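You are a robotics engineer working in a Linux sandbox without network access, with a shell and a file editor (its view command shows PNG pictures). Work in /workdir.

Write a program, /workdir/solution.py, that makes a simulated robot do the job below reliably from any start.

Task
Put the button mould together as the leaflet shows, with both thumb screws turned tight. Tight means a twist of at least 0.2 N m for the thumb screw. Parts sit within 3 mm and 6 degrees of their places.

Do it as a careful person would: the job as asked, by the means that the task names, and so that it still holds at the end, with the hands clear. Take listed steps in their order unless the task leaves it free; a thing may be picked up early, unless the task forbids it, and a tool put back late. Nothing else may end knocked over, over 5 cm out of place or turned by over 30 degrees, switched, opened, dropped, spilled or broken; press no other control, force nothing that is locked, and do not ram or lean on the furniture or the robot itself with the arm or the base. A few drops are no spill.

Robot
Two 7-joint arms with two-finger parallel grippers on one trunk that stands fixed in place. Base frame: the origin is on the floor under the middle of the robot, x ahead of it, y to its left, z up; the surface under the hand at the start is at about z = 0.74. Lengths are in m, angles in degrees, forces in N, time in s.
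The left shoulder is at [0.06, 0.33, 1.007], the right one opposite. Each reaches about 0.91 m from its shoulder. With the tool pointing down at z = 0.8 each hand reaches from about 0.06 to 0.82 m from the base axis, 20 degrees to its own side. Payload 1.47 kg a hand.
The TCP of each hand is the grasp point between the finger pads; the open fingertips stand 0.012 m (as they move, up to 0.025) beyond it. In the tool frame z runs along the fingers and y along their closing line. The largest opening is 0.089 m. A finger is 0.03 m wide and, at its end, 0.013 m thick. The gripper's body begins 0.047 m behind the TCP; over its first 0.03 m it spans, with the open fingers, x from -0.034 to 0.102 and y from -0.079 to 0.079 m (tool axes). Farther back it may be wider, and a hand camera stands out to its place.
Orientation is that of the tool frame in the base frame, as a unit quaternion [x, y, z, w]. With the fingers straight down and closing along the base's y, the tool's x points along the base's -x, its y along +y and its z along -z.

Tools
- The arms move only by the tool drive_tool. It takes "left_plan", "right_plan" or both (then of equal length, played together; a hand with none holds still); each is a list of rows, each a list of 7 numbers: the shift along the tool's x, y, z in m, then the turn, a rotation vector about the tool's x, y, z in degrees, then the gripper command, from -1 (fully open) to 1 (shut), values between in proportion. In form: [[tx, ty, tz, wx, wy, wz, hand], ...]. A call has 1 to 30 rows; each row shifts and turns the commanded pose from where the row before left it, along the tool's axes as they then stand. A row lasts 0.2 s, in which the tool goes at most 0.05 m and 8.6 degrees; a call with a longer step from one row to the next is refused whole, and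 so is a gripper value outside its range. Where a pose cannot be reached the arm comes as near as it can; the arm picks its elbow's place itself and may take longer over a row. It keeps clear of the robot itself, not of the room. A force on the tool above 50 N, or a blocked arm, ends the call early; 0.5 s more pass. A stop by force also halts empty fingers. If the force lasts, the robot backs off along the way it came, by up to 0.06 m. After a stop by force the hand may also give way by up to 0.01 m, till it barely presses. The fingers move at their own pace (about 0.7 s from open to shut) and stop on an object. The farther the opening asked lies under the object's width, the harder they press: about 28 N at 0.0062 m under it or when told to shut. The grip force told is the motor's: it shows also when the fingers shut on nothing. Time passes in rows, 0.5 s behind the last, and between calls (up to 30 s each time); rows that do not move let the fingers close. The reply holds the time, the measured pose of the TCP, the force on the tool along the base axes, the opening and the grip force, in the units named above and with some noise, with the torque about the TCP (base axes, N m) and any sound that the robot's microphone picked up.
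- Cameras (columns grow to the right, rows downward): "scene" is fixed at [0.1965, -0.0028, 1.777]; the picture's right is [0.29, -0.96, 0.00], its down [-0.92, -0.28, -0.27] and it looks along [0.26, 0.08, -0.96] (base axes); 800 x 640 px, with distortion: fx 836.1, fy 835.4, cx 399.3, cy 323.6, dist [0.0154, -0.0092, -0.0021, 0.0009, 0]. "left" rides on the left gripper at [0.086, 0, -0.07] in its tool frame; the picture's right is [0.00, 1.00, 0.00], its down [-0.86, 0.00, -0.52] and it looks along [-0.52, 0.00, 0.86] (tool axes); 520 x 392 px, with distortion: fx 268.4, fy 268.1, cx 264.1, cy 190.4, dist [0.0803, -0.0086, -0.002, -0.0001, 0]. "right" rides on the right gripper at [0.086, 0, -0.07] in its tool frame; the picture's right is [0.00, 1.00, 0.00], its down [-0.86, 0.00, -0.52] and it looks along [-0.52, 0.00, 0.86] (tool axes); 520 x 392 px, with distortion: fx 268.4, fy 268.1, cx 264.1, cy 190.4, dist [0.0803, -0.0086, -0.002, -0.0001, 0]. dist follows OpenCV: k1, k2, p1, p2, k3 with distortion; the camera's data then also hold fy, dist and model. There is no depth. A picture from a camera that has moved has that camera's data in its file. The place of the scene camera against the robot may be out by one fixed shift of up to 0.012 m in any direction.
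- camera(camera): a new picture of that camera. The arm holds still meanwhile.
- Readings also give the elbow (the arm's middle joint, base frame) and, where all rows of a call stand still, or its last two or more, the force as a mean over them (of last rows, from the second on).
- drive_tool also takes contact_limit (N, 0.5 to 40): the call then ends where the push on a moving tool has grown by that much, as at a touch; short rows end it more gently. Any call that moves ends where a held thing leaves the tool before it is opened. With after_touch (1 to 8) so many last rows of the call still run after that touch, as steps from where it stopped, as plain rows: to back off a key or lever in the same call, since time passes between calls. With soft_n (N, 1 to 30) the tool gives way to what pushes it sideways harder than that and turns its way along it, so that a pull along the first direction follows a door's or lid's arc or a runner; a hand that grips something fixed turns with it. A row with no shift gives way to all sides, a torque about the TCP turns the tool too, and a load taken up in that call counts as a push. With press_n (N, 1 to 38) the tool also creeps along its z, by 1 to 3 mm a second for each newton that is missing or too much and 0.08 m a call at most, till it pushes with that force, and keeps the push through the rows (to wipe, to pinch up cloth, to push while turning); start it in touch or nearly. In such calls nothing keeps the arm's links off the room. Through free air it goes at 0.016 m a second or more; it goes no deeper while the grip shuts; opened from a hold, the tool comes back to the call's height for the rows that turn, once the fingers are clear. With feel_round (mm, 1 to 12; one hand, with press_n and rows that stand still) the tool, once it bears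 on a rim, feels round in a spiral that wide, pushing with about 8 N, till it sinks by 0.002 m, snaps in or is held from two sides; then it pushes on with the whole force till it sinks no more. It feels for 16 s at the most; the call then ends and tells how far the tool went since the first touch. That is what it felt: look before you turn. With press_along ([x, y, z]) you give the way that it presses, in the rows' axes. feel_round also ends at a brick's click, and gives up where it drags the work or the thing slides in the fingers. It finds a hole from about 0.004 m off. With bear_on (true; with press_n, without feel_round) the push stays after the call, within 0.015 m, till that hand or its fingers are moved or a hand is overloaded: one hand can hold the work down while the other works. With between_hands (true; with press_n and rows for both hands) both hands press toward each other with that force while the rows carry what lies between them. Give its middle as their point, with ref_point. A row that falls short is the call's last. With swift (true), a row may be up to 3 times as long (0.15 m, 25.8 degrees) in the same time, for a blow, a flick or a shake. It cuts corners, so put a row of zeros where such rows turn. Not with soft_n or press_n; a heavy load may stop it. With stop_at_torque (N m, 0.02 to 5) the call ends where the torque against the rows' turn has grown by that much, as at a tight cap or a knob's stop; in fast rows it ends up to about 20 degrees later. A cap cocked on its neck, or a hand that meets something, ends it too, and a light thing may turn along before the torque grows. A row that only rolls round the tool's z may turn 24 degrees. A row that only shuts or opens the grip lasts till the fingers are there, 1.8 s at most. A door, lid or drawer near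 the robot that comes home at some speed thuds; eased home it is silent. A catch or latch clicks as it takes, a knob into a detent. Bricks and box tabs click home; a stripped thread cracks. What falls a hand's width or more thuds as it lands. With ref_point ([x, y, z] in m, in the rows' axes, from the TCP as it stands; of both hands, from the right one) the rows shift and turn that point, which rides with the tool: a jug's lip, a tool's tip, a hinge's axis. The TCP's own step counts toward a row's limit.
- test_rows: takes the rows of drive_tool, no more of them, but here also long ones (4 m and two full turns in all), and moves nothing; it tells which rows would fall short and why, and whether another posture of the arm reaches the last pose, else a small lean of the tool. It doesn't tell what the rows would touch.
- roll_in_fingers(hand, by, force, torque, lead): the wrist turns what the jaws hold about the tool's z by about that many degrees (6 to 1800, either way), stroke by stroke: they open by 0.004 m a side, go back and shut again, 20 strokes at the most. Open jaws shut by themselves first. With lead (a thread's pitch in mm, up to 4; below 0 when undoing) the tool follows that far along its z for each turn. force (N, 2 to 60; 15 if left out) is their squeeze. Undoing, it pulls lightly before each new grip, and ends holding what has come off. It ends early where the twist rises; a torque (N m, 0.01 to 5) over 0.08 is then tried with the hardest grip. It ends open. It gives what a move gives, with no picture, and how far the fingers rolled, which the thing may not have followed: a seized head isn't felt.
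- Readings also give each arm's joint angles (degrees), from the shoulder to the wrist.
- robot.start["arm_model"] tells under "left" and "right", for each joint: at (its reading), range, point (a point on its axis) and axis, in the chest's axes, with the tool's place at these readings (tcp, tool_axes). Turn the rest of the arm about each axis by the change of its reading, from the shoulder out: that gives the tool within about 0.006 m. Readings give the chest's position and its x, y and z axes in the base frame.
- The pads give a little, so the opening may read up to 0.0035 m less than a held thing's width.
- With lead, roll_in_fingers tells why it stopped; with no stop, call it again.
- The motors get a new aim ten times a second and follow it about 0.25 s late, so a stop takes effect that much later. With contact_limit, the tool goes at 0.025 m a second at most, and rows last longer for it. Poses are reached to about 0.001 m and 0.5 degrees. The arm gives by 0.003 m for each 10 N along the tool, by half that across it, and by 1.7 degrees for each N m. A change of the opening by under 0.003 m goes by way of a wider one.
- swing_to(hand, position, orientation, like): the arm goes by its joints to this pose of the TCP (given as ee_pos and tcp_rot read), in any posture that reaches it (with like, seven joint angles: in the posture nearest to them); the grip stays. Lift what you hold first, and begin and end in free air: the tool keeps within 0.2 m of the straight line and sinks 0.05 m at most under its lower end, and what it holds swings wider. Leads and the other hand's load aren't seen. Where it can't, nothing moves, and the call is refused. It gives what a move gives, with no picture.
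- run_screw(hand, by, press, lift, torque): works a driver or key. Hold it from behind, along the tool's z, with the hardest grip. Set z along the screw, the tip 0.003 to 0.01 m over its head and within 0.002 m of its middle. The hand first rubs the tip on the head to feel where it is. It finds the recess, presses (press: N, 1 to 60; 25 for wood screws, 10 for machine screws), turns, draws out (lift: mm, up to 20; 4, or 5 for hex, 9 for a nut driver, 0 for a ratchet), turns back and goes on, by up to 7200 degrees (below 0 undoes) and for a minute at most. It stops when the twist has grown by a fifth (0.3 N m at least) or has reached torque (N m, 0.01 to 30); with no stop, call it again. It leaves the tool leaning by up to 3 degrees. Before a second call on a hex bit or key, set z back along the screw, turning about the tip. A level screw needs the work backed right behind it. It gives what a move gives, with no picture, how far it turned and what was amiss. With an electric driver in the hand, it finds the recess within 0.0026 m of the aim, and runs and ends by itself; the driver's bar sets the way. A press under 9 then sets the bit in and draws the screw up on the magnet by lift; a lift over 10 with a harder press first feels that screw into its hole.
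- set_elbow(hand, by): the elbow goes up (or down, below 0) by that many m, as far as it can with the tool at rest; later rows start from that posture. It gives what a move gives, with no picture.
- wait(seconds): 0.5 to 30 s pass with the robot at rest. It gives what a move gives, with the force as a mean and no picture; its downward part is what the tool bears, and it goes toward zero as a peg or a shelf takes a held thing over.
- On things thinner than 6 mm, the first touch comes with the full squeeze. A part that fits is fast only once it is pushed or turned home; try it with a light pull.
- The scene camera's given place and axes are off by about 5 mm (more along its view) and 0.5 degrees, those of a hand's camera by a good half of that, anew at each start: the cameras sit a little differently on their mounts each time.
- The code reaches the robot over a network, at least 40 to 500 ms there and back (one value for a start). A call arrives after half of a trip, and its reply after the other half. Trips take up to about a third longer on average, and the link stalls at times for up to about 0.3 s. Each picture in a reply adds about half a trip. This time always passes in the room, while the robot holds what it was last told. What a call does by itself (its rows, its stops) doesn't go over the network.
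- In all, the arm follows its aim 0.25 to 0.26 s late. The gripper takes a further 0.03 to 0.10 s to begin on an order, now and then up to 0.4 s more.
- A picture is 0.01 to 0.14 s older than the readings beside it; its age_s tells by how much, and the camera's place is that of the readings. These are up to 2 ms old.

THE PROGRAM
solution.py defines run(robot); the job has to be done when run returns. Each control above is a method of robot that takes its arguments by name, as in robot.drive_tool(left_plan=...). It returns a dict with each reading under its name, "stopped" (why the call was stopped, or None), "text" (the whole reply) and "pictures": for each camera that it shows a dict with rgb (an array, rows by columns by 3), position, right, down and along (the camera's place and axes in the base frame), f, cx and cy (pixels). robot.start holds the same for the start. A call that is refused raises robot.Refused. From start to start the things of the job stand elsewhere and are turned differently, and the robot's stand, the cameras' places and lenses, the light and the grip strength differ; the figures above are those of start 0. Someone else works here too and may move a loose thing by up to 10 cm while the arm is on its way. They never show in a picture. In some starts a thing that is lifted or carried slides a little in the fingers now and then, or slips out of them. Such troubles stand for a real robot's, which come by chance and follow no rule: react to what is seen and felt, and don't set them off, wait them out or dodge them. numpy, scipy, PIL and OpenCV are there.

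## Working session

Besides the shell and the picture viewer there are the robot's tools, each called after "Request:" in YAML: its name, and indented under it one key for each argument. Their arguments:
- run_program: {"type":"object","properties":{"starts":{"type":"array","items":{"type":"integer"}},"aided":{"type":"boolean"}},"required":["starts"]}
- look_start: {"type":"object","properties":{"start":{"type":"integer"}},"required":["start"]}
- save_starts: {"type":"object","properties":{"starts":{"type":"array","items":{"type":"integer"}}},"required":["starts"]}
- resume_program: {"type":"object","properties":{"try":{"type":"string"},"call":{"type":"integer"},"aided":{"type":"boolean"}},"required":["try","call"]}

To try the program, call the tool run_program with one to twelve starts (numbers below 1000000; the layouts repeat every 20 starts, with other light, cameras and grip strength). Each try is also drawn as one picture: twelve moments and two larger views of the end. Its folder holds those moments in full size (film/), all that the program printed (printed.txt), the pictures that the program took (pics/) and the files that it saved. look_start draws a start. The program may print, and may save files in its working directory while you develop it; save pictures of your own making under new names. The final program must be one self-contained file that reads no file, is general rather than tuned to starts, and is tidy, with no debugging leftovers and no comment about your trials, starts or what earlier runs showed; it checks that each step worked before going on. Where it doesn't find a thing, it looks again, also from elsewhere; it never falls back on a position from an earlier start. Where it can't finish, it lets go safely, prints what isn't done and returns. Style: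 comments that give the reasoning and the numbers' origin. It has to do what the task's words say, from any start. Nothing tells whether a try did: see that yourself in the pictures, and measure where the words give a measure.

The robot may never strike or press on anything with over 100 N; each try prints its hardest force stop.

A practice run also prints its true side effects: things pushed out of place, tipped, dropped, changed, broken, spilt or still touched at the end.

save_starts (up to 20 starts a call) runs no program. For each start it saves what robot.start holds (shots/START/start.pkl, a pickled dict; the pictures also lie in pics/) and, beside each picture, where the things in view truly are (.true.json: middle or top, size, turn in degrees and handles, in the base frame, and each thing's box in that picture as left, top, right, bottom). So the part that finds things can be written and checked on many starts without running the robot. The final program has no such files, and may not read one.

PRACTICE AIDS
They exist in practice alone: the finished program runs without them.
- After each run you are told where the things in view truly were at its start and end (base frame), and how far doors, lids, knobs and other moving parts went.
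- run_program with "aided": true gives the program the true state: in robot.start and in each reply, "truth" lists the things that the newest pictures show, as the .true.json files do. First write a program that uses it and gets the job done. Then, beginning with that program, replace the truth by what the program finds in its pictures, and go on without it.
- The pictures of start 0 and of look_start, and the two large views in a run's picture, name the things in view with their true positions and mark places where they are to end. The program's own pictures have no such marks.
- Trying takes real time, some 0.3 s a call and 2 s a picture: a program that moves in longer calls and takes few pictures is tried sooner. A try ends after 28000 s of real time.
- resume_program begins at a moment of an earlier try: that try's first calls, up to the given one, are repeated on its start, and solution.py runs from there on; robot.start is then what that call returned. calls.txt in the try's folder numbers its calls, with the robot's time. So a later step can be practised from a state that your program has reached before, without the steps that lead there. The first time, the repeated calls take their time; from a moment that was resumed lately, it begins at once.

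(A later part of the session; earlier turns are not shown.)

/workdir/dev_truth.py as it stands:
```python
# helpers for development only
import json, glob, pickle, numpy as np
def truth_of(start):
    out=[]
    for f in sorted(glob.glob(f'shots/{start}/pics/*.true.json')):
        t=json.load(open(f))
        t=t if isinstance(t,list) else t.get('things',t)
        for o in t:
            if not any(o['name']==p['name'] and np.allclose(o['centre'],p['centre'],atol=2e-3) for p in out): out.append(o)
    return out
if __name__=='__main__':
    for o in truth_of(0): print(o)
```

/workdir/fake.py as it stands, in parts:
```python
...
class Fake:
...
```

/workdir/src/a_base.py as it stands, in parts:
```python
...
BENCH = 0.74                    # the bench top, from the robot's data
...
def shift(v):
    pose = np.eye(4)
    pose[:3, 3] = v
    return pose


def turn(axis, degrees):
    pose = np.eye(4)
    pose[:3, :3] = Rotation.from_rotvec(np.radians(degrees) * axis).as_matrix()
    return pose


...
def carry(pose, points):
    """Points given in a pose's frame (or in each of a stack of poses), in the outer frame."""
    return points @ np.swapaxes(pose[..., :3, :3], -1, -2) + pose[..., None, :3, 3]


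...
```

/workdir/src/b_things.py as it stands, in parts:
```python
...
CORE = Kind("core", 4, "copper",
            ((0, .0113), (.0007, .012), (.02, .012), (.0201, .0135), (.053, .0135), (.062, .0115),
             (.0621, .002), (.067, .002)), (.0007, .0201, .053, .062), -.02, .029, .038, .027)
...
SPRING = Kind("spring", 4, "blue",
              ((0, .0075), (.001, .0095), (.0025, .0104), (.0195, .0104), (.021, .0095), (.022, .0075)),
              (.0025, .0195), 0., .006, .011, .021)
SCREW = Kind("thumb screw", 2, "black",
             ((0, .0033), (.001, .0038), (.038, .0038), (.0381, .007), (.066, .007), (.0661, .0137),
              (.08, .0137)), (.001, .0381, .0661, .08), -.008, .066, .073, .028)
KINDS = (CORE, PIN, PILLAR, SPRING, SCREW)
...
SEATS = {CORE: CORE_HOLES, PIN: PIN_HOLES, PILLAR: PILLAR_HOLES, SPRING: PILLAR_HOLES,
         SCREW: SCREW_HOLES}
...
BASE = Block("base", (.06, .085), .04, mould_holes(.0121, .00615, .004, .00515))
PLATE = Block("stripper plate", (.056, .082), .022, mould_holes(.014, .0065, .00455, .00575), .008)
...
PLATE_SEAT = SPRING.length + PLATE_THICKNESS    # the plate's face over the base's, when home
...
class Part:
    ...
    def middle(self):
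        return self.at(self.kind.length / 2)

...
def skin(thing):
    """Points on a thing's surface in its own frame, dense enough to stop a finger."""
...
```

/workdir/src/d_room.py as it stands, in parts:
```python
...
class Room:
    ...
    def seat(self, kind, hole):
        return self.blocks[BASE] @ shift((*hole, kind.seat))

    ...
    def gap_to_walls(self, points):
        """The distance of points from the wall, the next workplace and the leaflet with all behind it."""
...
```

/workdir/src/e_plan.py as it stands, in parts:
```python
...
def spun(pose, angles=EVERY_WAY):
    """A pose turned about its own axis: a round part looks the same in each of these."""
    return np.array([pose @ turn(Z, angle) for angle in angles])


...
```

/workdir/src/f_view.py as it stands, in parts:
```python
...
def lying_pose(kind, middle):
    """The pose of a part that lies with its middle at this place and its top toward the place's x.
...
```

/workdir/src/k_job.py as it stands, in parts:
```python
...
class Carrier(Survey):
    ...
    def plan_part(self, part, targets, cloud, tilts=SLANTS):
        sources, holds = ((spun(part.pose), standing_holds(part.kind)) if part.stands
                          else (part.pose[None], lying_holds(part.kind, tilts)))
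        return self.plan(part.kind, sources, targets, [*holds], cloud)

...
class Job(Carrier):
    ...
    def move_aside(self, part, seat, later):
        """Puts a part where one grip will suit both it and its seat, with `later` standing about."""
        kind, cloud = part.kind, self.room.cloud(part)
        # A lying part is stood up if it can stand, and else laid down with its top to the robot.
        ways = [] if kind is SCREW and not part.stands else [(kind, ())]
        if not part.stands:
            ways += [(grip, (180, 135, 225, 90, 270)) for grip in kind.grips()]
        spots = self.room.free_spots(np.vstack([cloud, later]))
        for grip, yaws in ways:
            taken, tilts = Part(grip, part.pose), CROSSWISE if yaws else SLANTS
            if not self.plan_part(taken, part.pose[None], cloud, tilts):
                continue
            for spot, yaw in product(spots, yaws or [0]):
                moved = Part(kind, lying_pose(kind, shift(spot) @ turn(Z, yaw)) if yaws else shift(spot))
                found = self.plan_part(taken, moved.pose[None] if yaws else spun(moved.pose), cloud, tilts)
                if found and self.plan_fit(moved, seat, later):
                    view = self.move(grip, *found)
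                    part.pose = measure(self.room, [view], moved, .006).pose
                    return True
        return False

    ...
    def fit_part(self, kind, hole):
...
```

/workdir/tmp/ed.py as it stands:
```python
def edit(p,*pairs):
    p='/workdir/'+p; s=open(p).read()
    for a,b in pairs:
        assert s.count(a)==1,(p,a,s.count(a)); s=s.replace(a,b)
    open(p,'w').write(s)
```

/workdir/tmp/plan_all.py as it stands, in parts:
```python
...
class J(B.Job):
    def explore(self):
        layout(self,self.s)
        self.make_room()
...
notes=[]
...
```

```bash
cd /workdir; python3 - <<'E'
from PIL import Image
ims=[Image.open(f'runs/020_start119/pics/{n}_right.png').convert('RGB') for n in (597,600,602)]
W=Image.new('RGB',(780*2,588*2))
for i,im in enumerate(ims): W.paste(im.resize((780,588),Image.LANCZOS),((i%2)*780,(i//2)*588))
W.save('tmp/end119.png')
E
grep -n "" runs/020_start117/calls.txt | sed -n 190,380p | awk '{printf "%s %s %s | ", $1,$2,$4} NR%6==0{print ""}'; ls runs/020_start117/pics | grep png | tr '\n' ' '
```

```text
190:190 327.8 drive_tool | 191:191 329.0 drive_tool | 192:192 330.4 drive_tool | 193:193 332.7 swing_to | 194:194 333.7 drive_tool | 195:195 336.4 drive_tool | 
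196:196 341.8 drive_tool | 197:197 342.8 drive_tool | 198:198 344.0 drive_tool | 199:199 344.1 camera | 200:200 345.6 drive_tool | 201:201 348.3 drive_tool | 
202:202 350.7 swing_to | 203:203 350.8 camera | 204:204 352.3 drive_tool | 205:205 352.4 camera | 206:206 353.4 drive_tool | 207:207 355.6 drive_tool | 
208:208 356.8 drive_tool | 209:209 358.4 drive_tool | 210:210 360.8 swing_to | 211:211 362.3 swing_to | 212:212 362.4 camera | 213:213 364.9 swing_to | 
214:214 366.4 swing_to | 215:215 366.5 camera | 216:216 369.5 swing_to | 217:217 369.6 camera | 218:218 372.2 swing_to | 219:219 372.2 camera | 
220:220 374.2 swing_to | 221:221 376.9 swing_to | 222:222 377.0 camera | 223:223 379.1 swing_to | 224:224 379.2 camera | 225:225 400.4 swing_to | 
226:226 402.1 swing_to | 227:227 402.2 camera | 228:228 404.7 swing_to | 229:229 404.8 camera | 230:230 408.4 swing_to | 231:231 408.5 camera | 
232:232 414.0 drive_tool | 233:233 417.4 swing_to | 234:234 419.8 swing_to | 235:235 419.9 camera | 236:236 421.4 drive_tool | 237:237 421.5 camera | 
238:238 422.5 drive_tool | 239:239 424.7 drive_tool | 240:240 425.9 drive_tool | 241:241 426.7 drive_tool | 242:242 428.6 swing_to | 243:243 428.7 camera | 
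244:244 431.1 swing_to | 245:245 431.2 camera | 246:246 433.1 swing_to | 247:247 436.1 swing_to | 248:248 436.2 camera | 249:249 438.8 swing_to | 
250:250 440.9 swing_to | 251:251 441.0 camera | 252:252 442.7 swing_to | 253:253 444.2 swing_to | 254:254 444.3 camera | 255:255 446.9 swing_to | 
256:256 447.0 camera | 257:257 466.9 swing_to | 258:258 470.8 swing_to | 259:259 470.9 camera | 260:260 473.6 swing_to | 261:261 473.7 camera | 
262:262 476.4 swing_to | 263:263 476.5 camera | 264:264 480.9 drive_tool | 265:265 482.8 swing_to | 266:266 485.6 swing_to | 267:267 485.7 camera | 
268:268 487.4 drive_tool | 269:269 487.5 camera | 270:270 488.4 drive_tool | 271:271 491.4 drive_tool | 272:272 492.6 drive_tool | 273:273 493.4 drive_tool | 
274:274 495.3 swing_to | 275:275 495.4 camera | 276:276 497.6 swing_to | 277:277 499.4 swing_to | 278:278 499.5 camera | 279:279 502.5 swing_to | 
280:280 502.6 camera | 281:281 505.2 swing_to | 282:282 505.3 camera | 283:283 507.9 swing_to | 284:284 510.6 swing_to | 285:285 510.7 camera | 
286:286 512.7 swing_to | 287:287 512.8 camera | 288:288 533.3 swing_to | 289:289 533.4 camera | 290:290 536.1 swing_to | 291:291 536.1 camera | 
292:292 538.8 swing_to | 293:293 538.9 camera | 294:294 542.9 drive_tool | 295:295 545.4 swing_to | 296:296 545.5 camera | 297:297 547.1 drive_tool | 
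298:298 547.2 camera | 299:299 548.1 drive_tool | 300:300 550.3 drive_tool | 301:301 551.5 drive_tool | 302:302 552.3 drive_tool | 303:303 554.1 swing_to | 
304:304 554.2 camera | 305:305 556.2 swing_to | 306:306 556.3 camera | 307:307 558.3 swing_to | 308:308 561.2 swing_to | 309:309 561.3 camera | 
310:310 563.9 swing_to | 311:311 566.7 swing_to | 312:312 566.8 camera | 313:313 568.7 swing_to | 314:314 570.2 swing_to | 315:315 570.3 camera | 
316:316 572.9 swing_to | 317:317 573.0 camera | 318:318 590.0 swing_to | 319:319 594.1 swing_to | 320:320 594.2 camera | 321:321 596.9 swing_to | 
322:322 597.0 camera | 323:323 599.7 swing_to | 324:324 599.8 camera | 325:325 606.0 drive_tool | 326:326 608.6 swing_to | 327:327 608.7 camera | 
328:328 610.3 drive_tool | 329:329 610.4 camera | 330:330 611.4 drive_tool | 331:331 612.9 drive_tool | 332:332 614.1 drive_tool | 333:333 615.2 drive_tool | 
334:334 616.8 drive_tool | 335:335 619.0 swing_to | 336:336 619.9 drive_tool | 337:337 624.4 drive_tool | 338:338 625.8 drive_tool | 339:339 627.0 drive_tool | 
340:340 627.1 camera | 341:341 628.4 drive_tool | 342:342 630.9 swing_to | 343:343 632.7 swing_to | 344:344 632.8 camera | 345:345 635.5 swing_to | 
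346:346 635.5 camera | 347:347 639.0 swing_to | 348:348 639.0 camera | 349:349 642.1 drive_tool | 350:350 643.5 swing_to | 351:351 643.6 camera | 
352:352 645.2 drive_tool | 353:353 645.3 camera | 354:354 646.9 drive_tool | 355:355 648.1 drive_tool | 356:356 649.1 drive_tool | 357:357 650.8 drive_tool | 
358:358 652.8 swing_to | 359:359 653.6 drive_tool | 360:360 658.5 drive_tool | 361:361 659.5 drive_tool | 362:362 660.7 drive_tool | 363:363 660.8 camera | 
364:364 662.3 drive_tool | 365:365 664.0 drive_tool | 366:366 667.6 swing_to | 367:367 671.3 swing_to | 368:368 671.4 camera | 369:369 674.0 swing_to | 
370:370 674.1 camera | 371:371 676.9 swing_to | 372:372 677.0 camera | 373:373 688.4 drive_tool | 374:374 690.2 swing_to | 375:375 691.8 swing_to | 
376:376 692.0 camera | 377:377 693.5 drive_tool | 378:378 693.6 camera | 379:379 694.6 drive_tool | 380:380 696.2 drive_tool | 000_left.png 000_right.png 000_scene.png 006_right.png 008_right.png 012_left.png 014_left.png 017_left.png 019_left.png 022_left.png 026_right.png 028_right.png 031_right.png 033_right.png 036_right.png 039_left.png 043_left.png 047_left.png 049_left.png 053_left.png 055_left.png 069_left.png 074_left.png 076_left.png 088_left.png 092_left.png 095_left.png 107_left.png 112_left.png 114_left.png 127_left.png 133_right.png 135_right.png 147_right.png 153_left.png 155_left.png 166_left.png 171_left.png 173_left.png 185_left.png 189_left.png 191_left.png 202_left.png 207_left.png 209_left.png 211_left.png 214_left.png 216_left.png 230_left.png 234_left.png 236_left.png 244_left.png 247_left.png 249_left.png 251_left.png 254_right.png 256_right.png 260_left.png 262_left.png 264_left.png 268_right.png 270_right.png 277_right.png 279_right.png 282_left.png 285_left.png 288_left.png 291_left.png 295_right.png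 297_right.png 299_right.png 303_left.png 305_left.png 311_left.png 315_left.png 317_left.png 319_left.png 322_right.png 324_right.png 327_right.png 329_right.png 331_right.png 334_right.png 336_right.png 342_right.png 344_right.png 347_left.png 351_left.png 354_left.png 356_left.png 360_right.png 362_right.png 364_right.png 367_right.png 369_right.png 381_right.png 385_left.png 387_left.png 389_left.png 392_left.png 394_left.png 405_left.png 410_right.png 412_right.png 414_right.png 418_left.png 420_left.png 432_left.png 436_left.png 438_left.png 440_left.png 444_left.png 446_left.png 457_left.png 461_right.png 463_right.png 465_right.png 468_right.png 470_right.png 482_right.png 486_right.png 488_right.png 501_right.png 506_left.png 508_left.png 510_left.png 513_left.png 515_left.png 528_left.png 541_left.png 554_left.png 564_left.png 569_right.png 571_right.png 573_right.png 
```

View /workdir/tmp/end119.png

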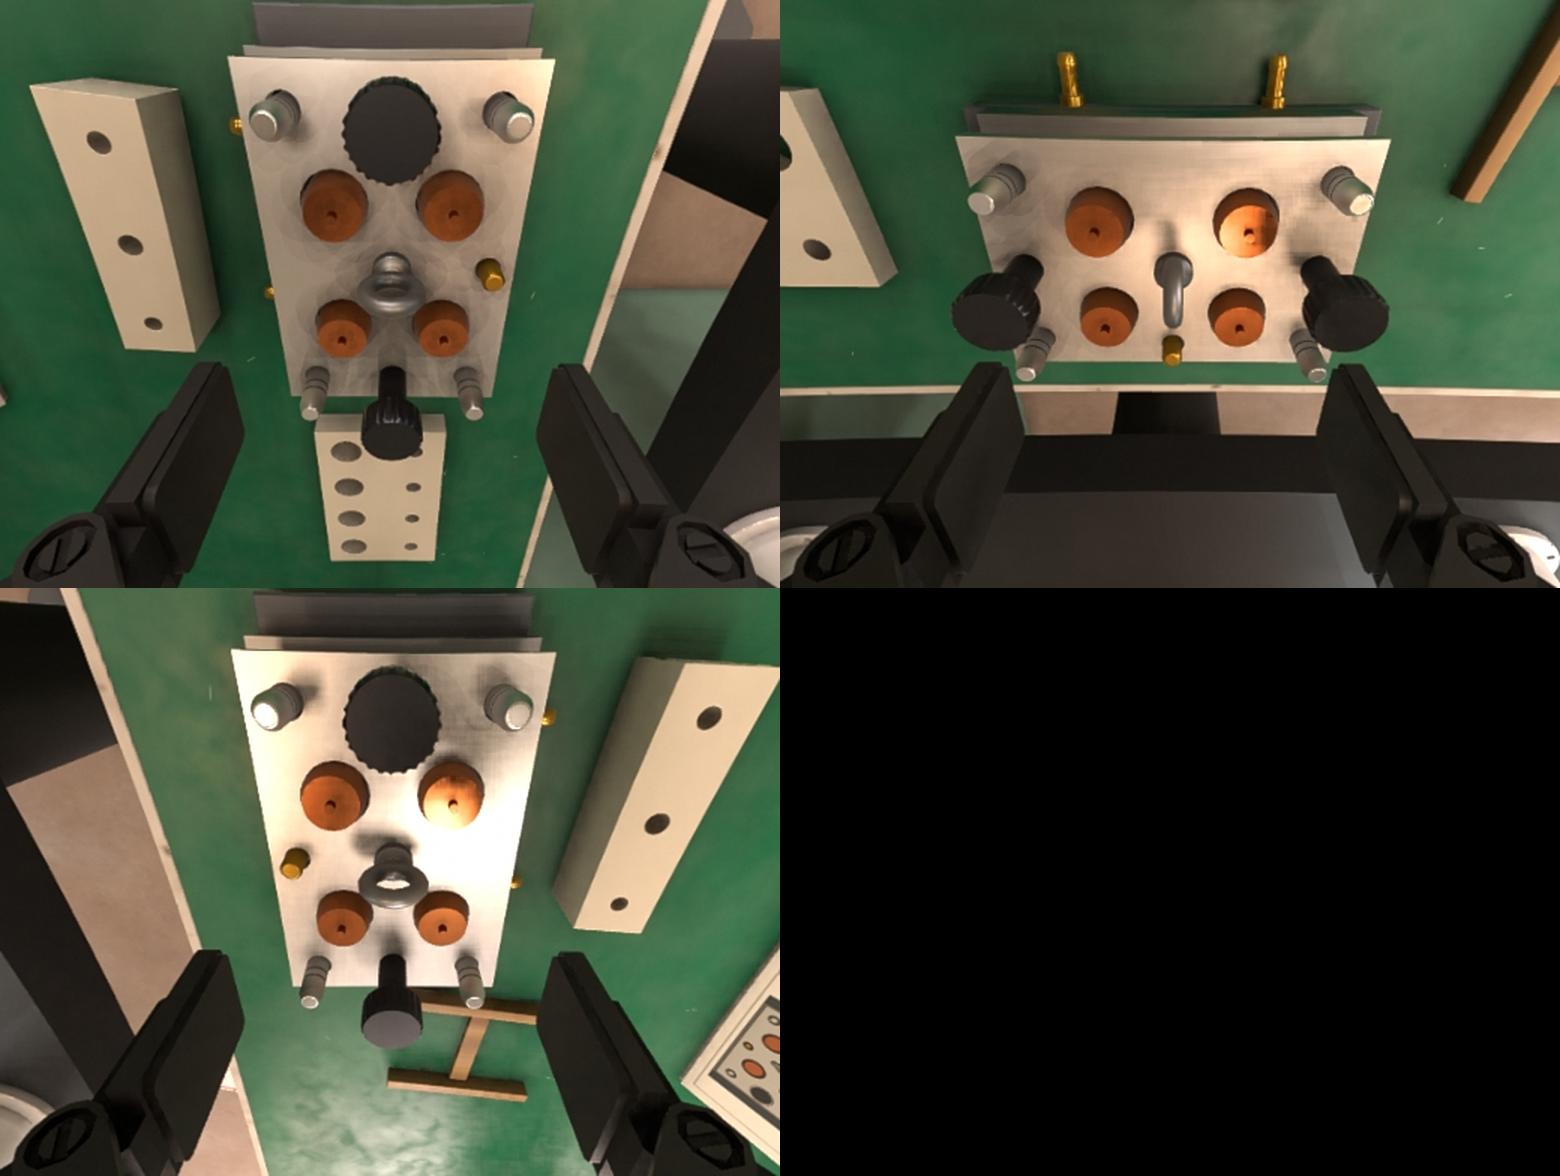

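```bash
cd /workdir; python3 - <<'E'
from PIL import Image, ImageDraw
import glob
ns=[207,209,234,236,268,270,303,305,327,329,342,344]
W=Image.new('RGB',(520*3,392*4))
for i,n in enumerate(ns):
    f=glob.glob(f'runs/020_start117/pics/{n:03d}_*.png')[0]
    im=Image.open(f).convert('RGB'); ImageDraw.Draw(im).text((5,5),f.split('/')[-1],fill='yellow')
    W.paste(im,((i%3)*520,(i//3)*392))
W.save('tmp/sp117.png')
E
grep -c camera runs/020_start117/calls.txt; ls runs/020_start117/pics/*.png | wc -l; cat runs/020_start117/pics/209_left.json
```

```text
132
135
{"position": [0.3864, 0.0558, 0.9705], "right": [0.003, -1.0, 0.0002], "down": [-0.8567, -0.0025, 0.5158], "along": [-0.5158, -0.0017, -0.8567], "f": 268.4, "cx": 264.1, "cy": 190.4, "fy": 268.1, "dist": [0.0803, -0.0086, -0.002, -0.0001, 0], "model": "radial", "age_s": 0.048}
```

View /workdir/tmp/sp117.png

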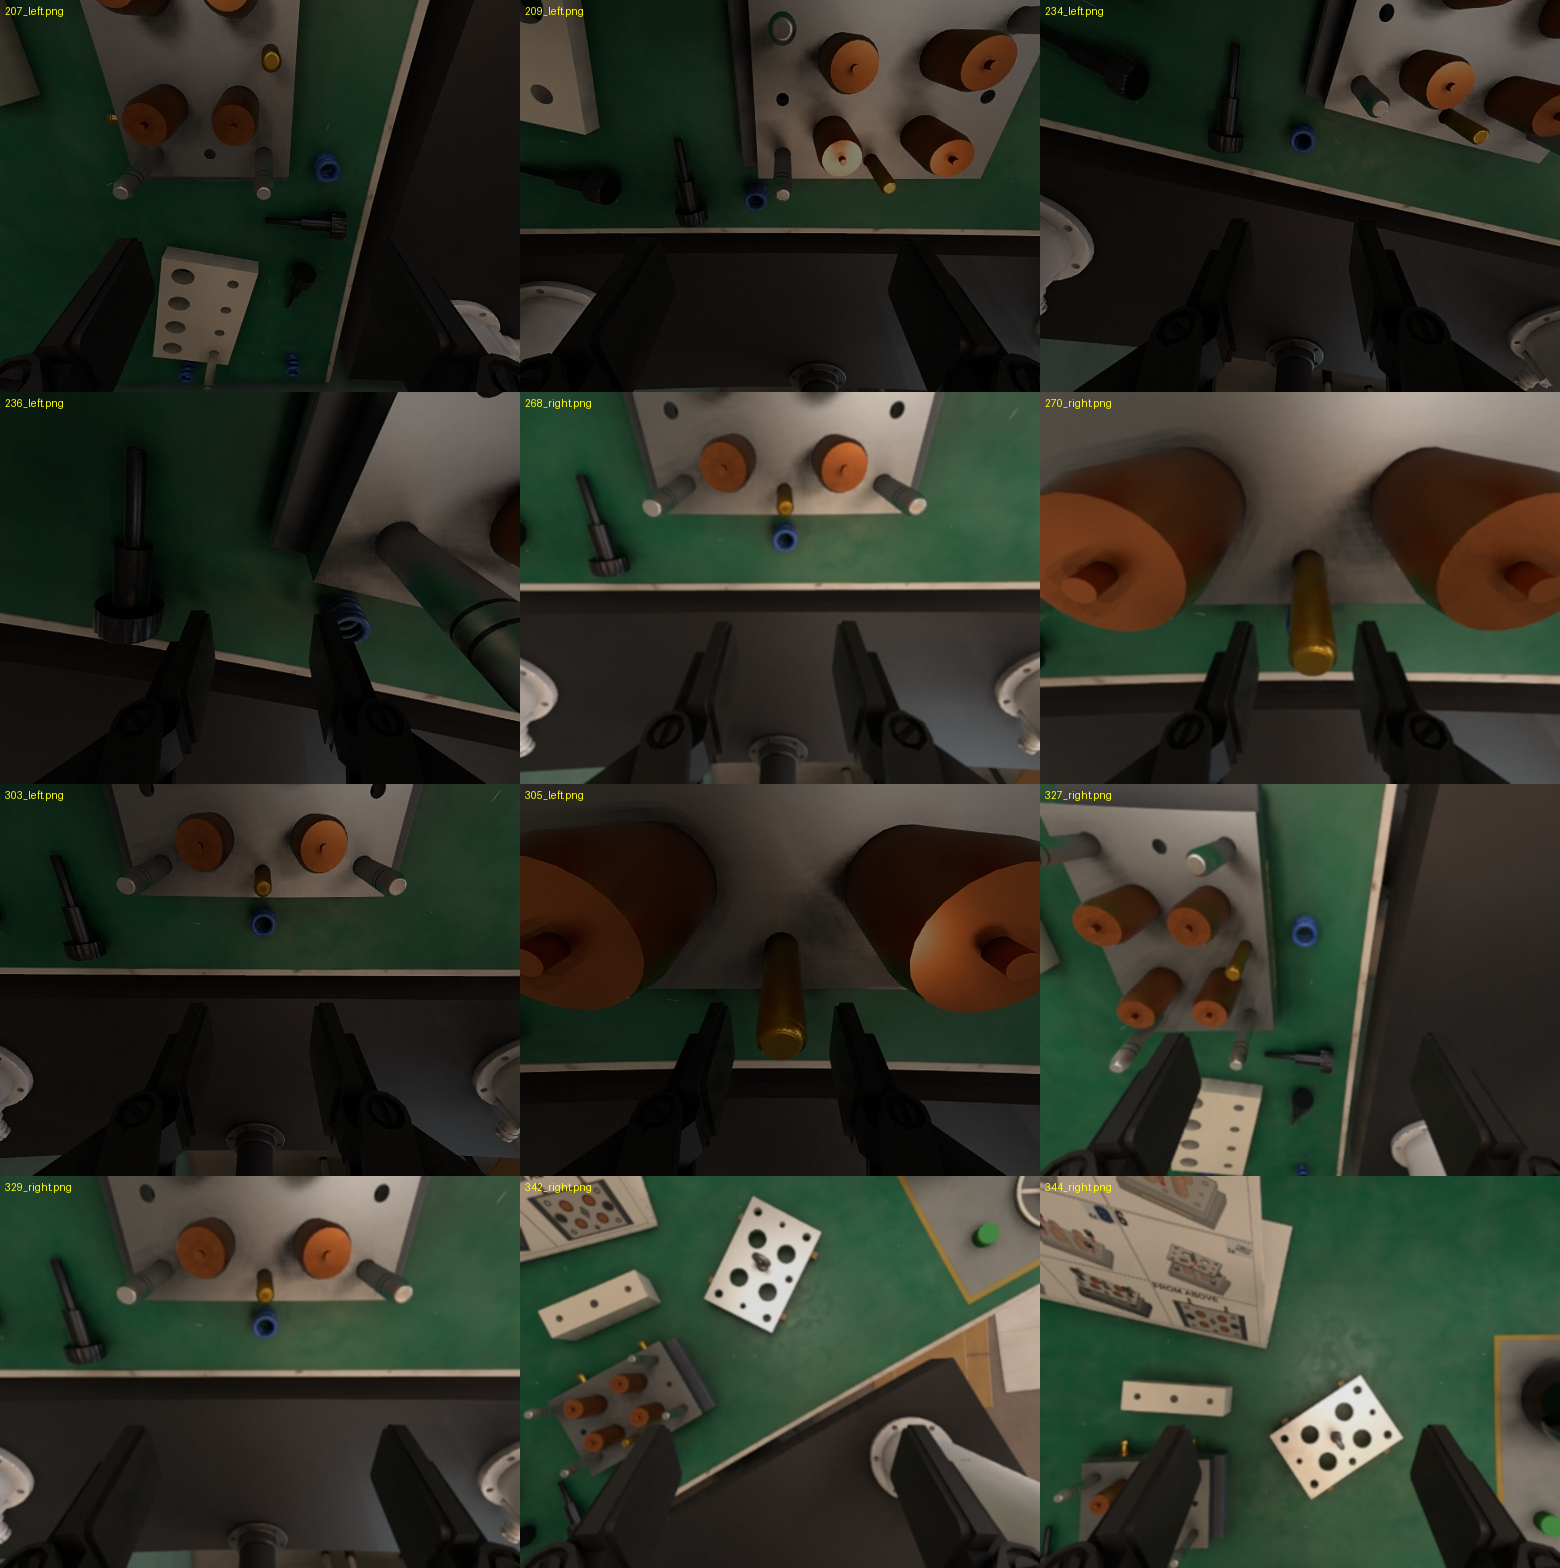

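```bash
cd /workdir; cat > tmp/calls.py <<'E'
"""Lists a try's calls with the picture each camera call made: calls.py run [from to]"""
import sys, glob, os
run=sys.argv[1]
def table(run):
    calls=[l.split() for l in open(f'runs/{run}/calls.txt') if l[0].isdigit()]
    pics=sorted(f for f in glob.glob(f'runs/{run}/pics/*.png') if not os.path.basename(f).startswith('000'))
    pics.sort(key=lambda f:int(os.path.basename(f).split('_')[0]))
    k=0; out=[]
    for c in calls:
        p=''
        if c[3]=='camera' and k<len(pics): p=pics[k]; k+=1
        out.append((int(c[0]),float(c[1]),c[3],p))
    return out
if __name__=='__main__':
    a,b=(int(sys.argv[2]),int(sys.argv[3])) if len(sys.argv)>3 else (0,9999)
    s={'drive_tool':'d','swing_to':'s','camera':'C','roll_in_fingers':'ROLL'}
    print(' '.join((f'{n}@{t:.0f}:C{os.path.basename(p)[:5]}' if p else s.get(c,c)) for n,t,c,p in table(run) if a<=n<=b))
E
cat > tmp/mon.py <<'E'
"""mon.py run out call,call,...  : the pictures of these camera calls"""
import sys
sys.path.insert(0,'tmp')
from PIL import Image, ImageDraw
run,out=sys.argv[1:3]
import calls
T={n:(t,p) for n,t,c,p in calls.table(run) if p}
ns=[int(x) for x in sys.argv[3].split(',')]
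W=Image.new('RGB',(520*3,392*((len(ns)+2)//3)))
for i,n in enumerate(ns):
    t,f=T[n]; im=Image.open(f).convert('RGB'); ImageDraw.Draw(im).text((5,5),f'call {n} {t}s '+f.split('/')[-1],fill='yellow')
    W.paste(im,((i%3)*520,(i//3)*392))
W.save(out)
E
python3 tmp/calls.py 020_start111 180 400
```

```text
180@384:C211_l d 182@386:C213_l d d d d s d d d d 192@404:C224_l d d s 196@411:C228_l d 198@414:C230_l d d d d s d d d d d 209@439:C242_l d d s 213@446:C247_l d 215@448:C249_l d d d d s d d d d d 226@474:C261_l d d s 230@486:C265_l d 232@489:C267_l d d d d d s d d d d 243@508:C279_l d d s s 248@518:C285_r d 250@520:C287_r d d d d s d d d d 260@539:C297_r d d s s 265@548:C303_l d 267@550:C305_l d d d d s 273@560:C311_l s 275@564:C313_l s s 278@571:C316_l s s 281@577:C320_l s s 284@583:C323_r s 286@585:C325_r s s 289@605:C329_l s 291@608:C331_l s 293@612:C333_l d s 296@634:C336_l d 298@637:C338_l d d d d s d d d d 308@655:C349_l d d s 312@661:C353_l s 314@664:C355_l s 316@668:C357_l d d s s 321@678:C363_l s s 324@685:C366_l s 326@689:C368_l s 328@692:C370_l s s 331@698:C373_r s 333@701:C375_r d s s 337@720:C380_l d 339@722:C382_l d d d d s d d d d 349@741:C392_l d d s s 354@749:C397_r d 356@751:C399_r d d d d s d d d d 366@770:C410_r d d s s 371@781:C415_l d 373@783:C417_l d d d d s s d d d d 384@804:C429_l d d s s 389@814:C434_r d 391@816:C436_r d d d d d s s d d
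```

```bash
cd /workdir; python3 tmp/mon.py 020_start111 tmp/m.png 265,267,273,289,291,296,298,312,316,324,337,339
```

```text
(no output)
```

View /workdir/tmp/m.png

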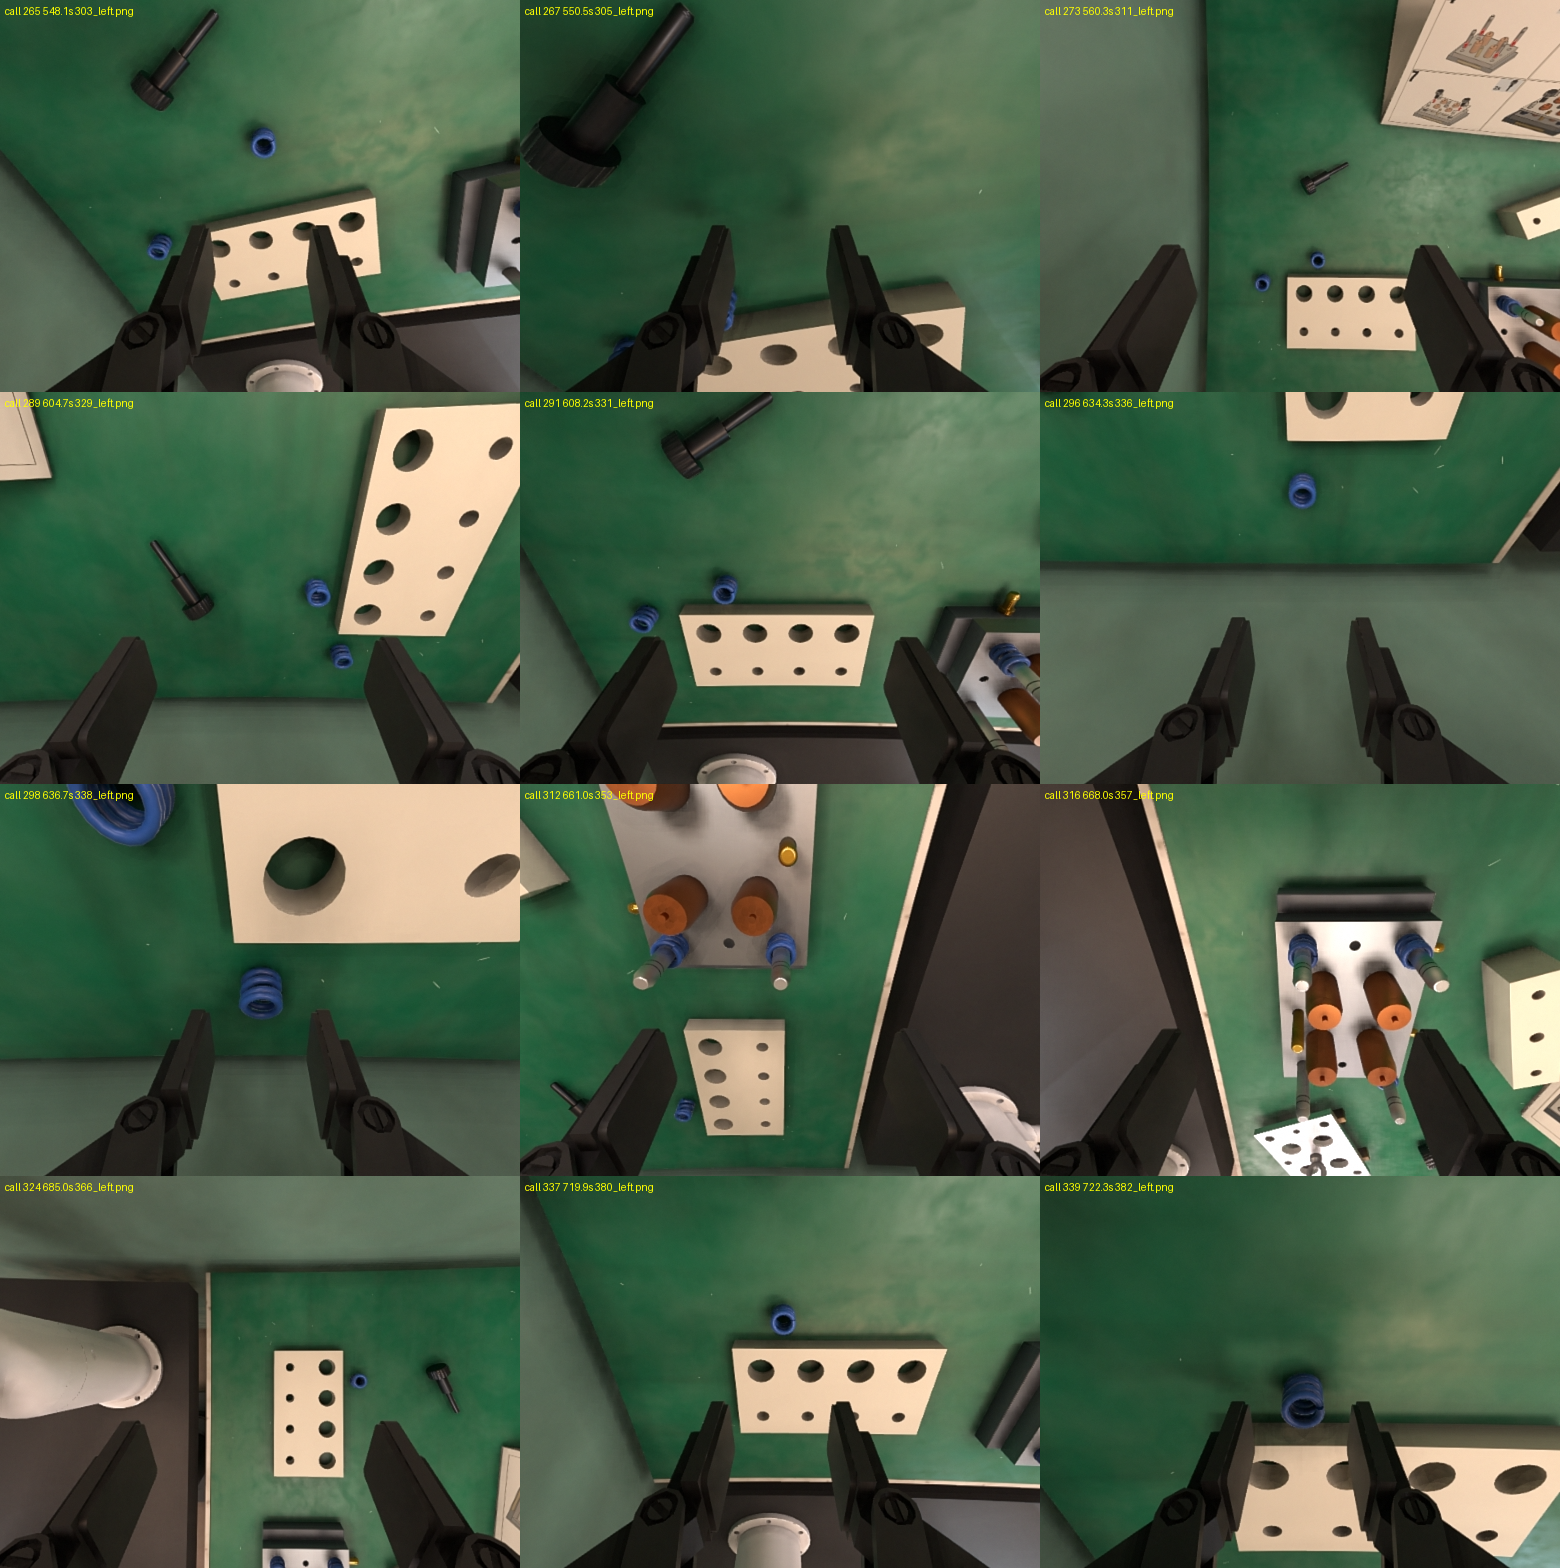

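```bash
cd /workdir; cat tmp/plan_all.py; echo ------; cat tmp/t49.py; echo -----; cat build.py; echo ----; cat tmp/inject2.py; ls tmp | tr '\n' ' '
```

```text
"""Runs the whole job on the kinematic stand-in with true places instead of pictures."""
import sys; sys.path.insert(0,'/workdir')
from dev_world import *
import built as B, fake, time
def layout(job,s):
    T=truth(s); room=job.room
    pil=sorted([o for o in T if o['name']=='guide pillar'],key=lambda o:o['centre'][1])
    pl=next(o for o in T if o['name']=='stripper plate'); pin=next(o for o in T if 'pin' in o['name'])
    bx,by=BASES[s%20]
    room.front,room.wall,room.neighbour=bx-.14,by+.492,by-.51
    room.leaflet=shift((bx+.255,by+.02,BENCH))
    room.blocks={BASE:shift((bx,by,.78)),PLATE:shift((*pl['centre'][:2],.762))@turn(Z,pl['yaw']+90),STAND:shift((*pin['centre'][:2],.78))@turn(Z,pin['yaw']-90),
      RACK:shift((*np.mean([o['centre'][:2] for o in pil],0),.758))@turn(Z,pil[0]['yaw']-90)@shift((.028,0,0))}
    room.rest=carry(room.blocks[PLATE],REST)
    for o in T:
        k=NAMES.get(o['name'])
        if k: room.loose.append(Part(k,lying_pose(k,shift(o['centre'])@turn(Z,o['yaw']-90)) if k is SCREW else shift((*o['centre'][:2],BENCH))))
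    back=max(p.middle[0]+.05 for p in room.loose if abs(p.middle[1]-by)<.22); room.leaflet[0,3]=max(room.leaflet[0,3],back)
BASES={0:(.44,-.01),1:(.54,-.01),2:(.39,.04),3:(.39,-.01),4:(.54,-.01),5:(.34,.04),6:(.34,-.01),7:(.39,-.01),8:(.44,.09),9:(.34,.04),10:(.54,-.01),11:(.34,-.01),12:(.44,.04),13:(.44,-.01),14:(.39,-.01),15:(.54,-.01),16:(.39,-.01),17:(.34,-.01),18:(.44,-.01),19:(.44,-.01)}
class J(B.Job):
    def explore(self):
        layout(self,self.s)
        self.make_room()
    def take_stock(self): pass
    def check(self,arm,thing,pose,doubt): return pose
    def look(self,arm): return 1
    def seen_at(self,views,thing,seat): return seat
B.Arm.holds=lambda s,t:True
B.fit=lambda views,thing,pose,*a,**k:(pose,1.)
notes=[]
_move=B.Carrier.move
def move(self,thing,take,leave,depth=0.):
    notes.append(('move',f"{thing.name.split()[-1][:3]}{thing.width*1000:.0f}{take.arm.side[0].upper()}{180-lean_of(take.low):.0f}/{180-lean_of(leave.low):.0f}:{take.cost+leave.cost:.0f}"+('' if depth else '*'),180-lean_of(take.low)>1 or take.cost+leave.cost>3 or not depth)); return _move(self,thing,take,leave,depth)
B.Carrier.move=move
B.note=lambda *a: notes.append(a)
if __name__=='__main__':
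  for s in map(int,sys.argv[1:]):
    notes.clear(); t=time.time(); job=J(fake.Fake(B,s)); job.s=s
    res=job.assemble()
    print(s,res[:1] or 'ok',round(time.time()-t),' '.join(n[1] for n in notes if n[0]=='move' and n[2]),flush=True)
------
"""Plan a pick from the end state of a run: t49.py RUN"""
import sys; sys.path.insert(0,'/workdir'); sys.path.insert(0,'/workdir/tmp')
from plan_all import *
J.look_closely=lambda s,spot:None
def case(s,kind,pose,done):
    notes.clear(); t=time.time(); job=J(fake.Fake(B,s)); job.s=s; job.explore(); room=job.room
    for k,holes in done:
        for h in holes: room.fitted.append(Part(k,room.seat(k,h)))
        room.loose=[p for p in room.loose if p.kind is not k]
    room.loose=[p for p in room.loose if p.kind is not kind]+[Part(kind,pose)]; room.missing=lambda k:0
    try: job.fit_part(kind,SEATS[kind][0]); res='ok'
    except B.Trouble as e: res=str(e)
    print(s,kind.name,res,round(time.time()-t),' '.join(n[1] for n in notes if n[0]=='move'),flush=True)
full=[(CORE,CORE_HOLES),(PIN,PIN_HOLES)]
case(1,PILLAR,lying_pose(PILLAR,shift((.545,.104,0))@turn(Z,-165)),full+[(PILLAR,PILLAR_HOLES[1:])])
case(1,PILLAR,lying_pose(PILLAR,shift((.545,.098,0))@turn(Z,0)),full+[(PILLAR,PILLAR_HOLES[1:])])
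case(0,SPRING,shift((.527,.22,BENCH)),full+[(PILLAR,PILLAR_HOLES),(SPRING,PILLAR_HOLES[1:])])
case(0,CORE,lying_pose(CORE,shift((.44,.106,0))@turn(Z,0)),[(CORE,CORE_HOLES[1:])])
case(0,PIN,lying_pose(PIN,shift((.544,0.,0))@turn(Z,85)),[(CORE,CORE_HOLES)])
case(0,SCREW,lying_pose(SCREW,shift((.44,-.128,0))@turn(Z,5)),full+[(PILLAR,PILLAR_HOLES)])
-----
import glob,sys
def source(dev=True):
    text=''.join(open(f).read() for f in sorted(glob.glob('/workdir/src/?_*.py')))
    return text if dev else ''.join(l for l in text.splitlines(True) if not l.rstrip().endswith('# DEV'))
def load():
    import os
    open(f'/workdir/tmp/built{os.getpid()}','w').write(source()+'\nNOTES=False\ndef inject(*a): pass\ndef note(*a):\n    if NOTES: print("NOTE",*a)\n'); os.replace(f'/workdir/tmp/built{os.getpid()}','/workdir/tmp/built.py'); sys.path.insert(0,'/workdir/tmp')
    import built; return built
if __name__=='__main__':
    dev='dev' in sys.argv
    open('/workdir/solution.py','w').write(source(dev)+(open('/workdir/harness.py').read() if dev else '')+''.join(open(f).read() for f in sys.argv[2:]))
----

# ---- drop tests, moving
import random
COUNT = {}
def inject(job, thing, take, leave, depth):
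    global RNG, DROPS
    if not COUNT:
        RNG = random.Random(str(job.robot.start['left_ee_pos']) + str(job.robot.start['right_force']))
        DROPS = PICK(RNG)
        print('drops', DROPS)
    name = thing.name.split()[-1]; COUNT[name] = COUNT.get(name, 0) + 1
    if (name, COUNT[name]) not in DROPS: return
    arm=take.arm; up=take.high[2,3]-arm.pose[2,3]; R=arm.pose[:3,:3]
    way=(leave.high-take.high)[:3,3]*(1,1,0); dist=np.linalg.norm(way); way=unit(way)
    steps=[up/4*Z]*4+[min(k,dist/5)*way for k in (.01,.025,.04,.04,.04)]
    k=DROPS[name, COUNT[name]]; g=1-2*(arm.opening+.012)/WIDEST
    rows=[[*map(float,s@R),0,0,0,1. if i<k-1 else g] for i,s in enumerate(steps[:max(k+2,4)])]
    arm.call('drive_tool',**{arm.side+'_plan':rows}); arm.fingers(0)
    note('INJECTED', name, k)
    job.look(arm)
    raise Trouble(f'test drop of the {name}')
def PICK(r):
    d = {('pillar', r.randint(1, 4)): r.choice([4,5,5,6,6,7])}
    d[r.choice([('pin', 1), ('pin', 1), ('plate', 1), ('screw', 2), ('spring', r.randint(1, 4))])] = r.choice([5,6,7])
    return d
a.png built.py calls.py corr.npy drift.pkl dropdata.py e1.py e2.py ed.py end119.png f0.pkl f1.pkl inject.py inject2.py leaf.png log.pkl m.png m2.png mk.py mkbench.py mkheld.py mon.py mounts0.pkl o.txt o0.txt o1.txt p0.txt p1.txt pa0.txt pa1.txt pick1.py pics.py plan_all.py platedata.py probe8.py probe_survey.py sc0.png sc1.png sc2.png sc3.png sc4.png solution_v1.py sp117.png src_before_strays stray.py t1.py t10.py t11.py t12.py t13.py t2.py t20.py t21.py t22.py t23.py t24.py t25.py t26.py t27.py t28.py t3.py t30.py t31.py t32.py t33.py t34.py t35.py t36.py t37.py t38.py t39.py t4.py t40.py t41.py t42.py t43.py t44.py t45.py t46.py t47.py t48.py t49.py t5.py t6.py t7.py t8.py t9.py trace.txt world_012_start23.pkl world_012_start24.pkl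 world_012_start25.pkl world_012_start26.pkl world_012_start29.pkl world_012_start30.pkl world_012_start34.pkl world_012_start35.pkl z5.png 
```

```bash
cd /workdir; cat tmp/ed.py; cat dev_world.py | head -30; cat > tmp/t50.py <<'E'
"""Planning stress: a loose part is moved by up to 10 cm to beside something. t50.py first last [kinds]"""
import sys; sys.path.insert(0,'/workdir'); sys.path.insert(0,'/workdir/tmp')
from plan_all import *
from scipy.spatial import cKDTree
J.look_closely=lambda s,spot:None
def setup(seed,kinds):
    r=np.random.default_rng(seed); s=int(r.integers(20)); kind=kinds[r.integers(len(kinds))]
    job=J(fake.Fake(B,s)); job.s=s; job.explore(); room=job.room
    for k in KINDS:
        if k is kind: break
        room.fitted+=[Part(k,room.seat(k,h)) for h in SEATS[k]]
        room.loose=[p for p in room.loose if p.kind is not k]
    if kind is SCREW: room.blocks[PLATE]=room.blocks[BASE]@shift(PLATE_SEAT*Z); room.plate_is_on=True
    own=[p for p in room.loose if p.kind is kind]; part=own[r.integers(len(own))]
    n=kind.count-1 if r.random()<.6 else int(r.integers(kind.count))
    others=[p for p in own if p is not part]
    for p,h in zip(others[:n],SEATS[kind][::-1]): room.loose.remove(p); room.fitted.append(Part(kind,room.seat(kind,h)))
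    hole=SEATS[kind][::-1][n]
    cloud=room.cloud(part); tree=cKDTree(cloud[:,:2])
    for _ in range(400):
        a=r.uniform(0,2*np.pi); d=r.uniform(.02,.1)
        mid=part.middle+d*np.array([np.cos(a),np.sin(a),0])
        pose=shift((*mid[:2],BENCH)) if part.stands else lying_pose(kind,shift(mid)@turn(Z,np.degrees(np.arctan2(part.pose[1,2],part.pose[0,2]))+r.uniform(-40,40)))
        pts=carry(pose,skin(kind)); gap=tree.query(pts[:,:2])[0].min(); wall=room.gap_to_walls(pts).min()
        if min(gap,wall)>.003 and pts[:,0].min()>room.front and min(gap,wall)<.03: break
    else: return None
    # only this part is on offer
    for p in others[n:]: p.kind=B.replace(kind)
    part.pose=pose; room.missing=lambda k:0
    near=cloud[tree.query(pts[:,:2])[1][tree.query(pts[:,:2])[0].argmin()]]
    what='wall/leaflet' if wall<gap else next((b.name for b,p in room.blocks.items() if cKDTree(carry(p,skin(b))).query(near)[0]<1e-6),'part/rest')
    return job,kind,hole,part,f'{seed} L{s} {kind.name} {n+1} at {part.middle[:2].round(3)} gap {1000*min(gap,wall):.0f} to {what}:'
if __name__=='__main__':
  kinds=[{'core':CORE,'spring':SPRING,'screw':SCREW}[k] for k in sys.argv[3:]] or [CORE,SPRING,SPRING,SCREW]
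  for seed in range(int(sys.argv[1]),int(sys.argv[2])):
    got=setup(seed,kinds)
    if not got: continue
    job,kind,hole,part,text=got; notes.clear(); t=time.time()
    try: job.fit_part(kind,hole); res='ok'
    except B.Trouble as e: res='FAIL '+str(e)
    print(text,res,round(time.time()-t),' '.join(n[1] for n in notes if n[0]=='move'),flush=True)
E
python3 - <<'E'
import sys; sys.path.insert(0,'tmp')
from ed import edit
edit('src/k_job.py',("""            if not self.plan_part(taken, part.pose[None], cloud, tilts):
                continue
""","""            if not self.plan_part(taken, spun(part.pose) if part.stands else part.pose[None], cloud, tilts):
                continue
"""))
E
export OMP_NUM_THREADS=1 OPENBLAS_NUM_THREADS=1
(timeout 550 python3 tmp/t50.py 0 100 > tmp/o0.txt 2>&1 &); timeout 550 python3 tmp/t50.py 100 200 > tmp/o1.txt 2>&1; sleep 5; cat tmp/o0.txt tmp/o1.txt | wc -l; grep -hv ': ok' tmp/o0.txt tmp/o1.txt
```

```text
def edit(p,*pairs):
    p='/workdir/'+p; s=open(p).read()
    for a,b in pairs:
        assert s.count(a)==1,(p,a,s.count(a)); s=s.replace(a,b)
    open(p,'w').write(s)
from dev_log import *
from built import *
from dev_truth import truth_of
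import os, json
os.chdir('/workdir')
np.set_printoptions(precision=2,suppress=True,linewidth=200)
def P(p): return f"({p[0,3]*1000:.1f},{p[1,3]*1000:.1f},{np.degrees(np.arctan2(p[1,0],p[0,0])):.1f})"
def world(run):
    """calibrated views and the room's blocks of a logged run (first 12 pictures)"""
    arms,V=logviews(run); room=Room(list(arms.values())); f=f'tmp/world_{run}.pkl'
    if os.path.exists(f):
        d=pickle.load(open(f,'rb'))
        for h,a in arms.items(): a.mount=d['mount'][h]
        room.front,room.wall,room.neighbour,room.leaflet=d['lim']; room.blocks={b:d['blocks'][b.name] for b in (BASE,PLATE,RACK,STAND) if b.name in d['blocks']}
        return room,V
    find_limits(room,V[:6]); find_block(room,V[:6],BASE)
    for a in arms.values(): fit([v for v in V[:12] if v.arm is a],BASE,room.blocks[BASE],SLIDE_AND_TURN,.008,calibrate=True)
    room.blocks[BASE],_=fit(V[6:12],BASE,room.blocks[BASE],SLIDE_AND_TURN,.002)
    for b in (PLATE,RACK,STAND): find_block(room,V[:6],b)
    pickle.dump(dict(mount={h:a.mount for h,a in arms.items()},lim=(room.front,room.wall,room.neighbour,room.leaflet),blocks={b.name:p for b,p in room.blocks.items()}),open(f,'wb'))
    return room,V
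NAMES={'copper core':CORE,'die spring':SPRING,'guide pillar':PILLAR,'brass locating pin':PIN,'thumb screw':SCREW}
def truth(start):
    T=truth_of(start%20+20)
    for o in truth_of(start%20):
        if not any(o['name']==p['name'] and np.allclose(o['centre'],p['centre'],atol=6e-3) for p in T): T.append(o)
    return T
RUNS=[f'012_start{s}' for s in (23,24,25,26,29,30,34,35)]
import re,glob
def calibrated(run):
164
28 L13 thumb screw 2 at [0.35 0.05] gap 14 to base: FAIL no thumb screw is within reach 5 
42 L1 thumb screw 1 at [ 0.46 -0.05] gap 5 to base: FAIL no thumb screw is within reach 4 
45 L18 spring 3 at [0.52 0.01] gap 9 to base: FAIL no spring is within reach 71 
100 L15 thumb screw 2 at [ 0.78 -0.19] gap 16 to wall/leaflet: FAIL no thumb screw is within reach 1 
130 L14 spring 4 at [0.71 0.47] gap 4 to wall/leaflet: FAIL no spring is within reach 10 
133 L10 thumb screw 2 at [0.78 0.03] gap 3 to wall/leaflet: FAIL no thumb screw is within reach 1 
158 L8 thumb screw 2 at [0.55 0.12] gap 4 to pin block: FAIL no thumb screw is within reach 4 
197 L18 thumb screw 2 at [ 0.68 -0.05] gap 4 to wall/leaflet: FAIL no thumb screw is within reach 3 
```

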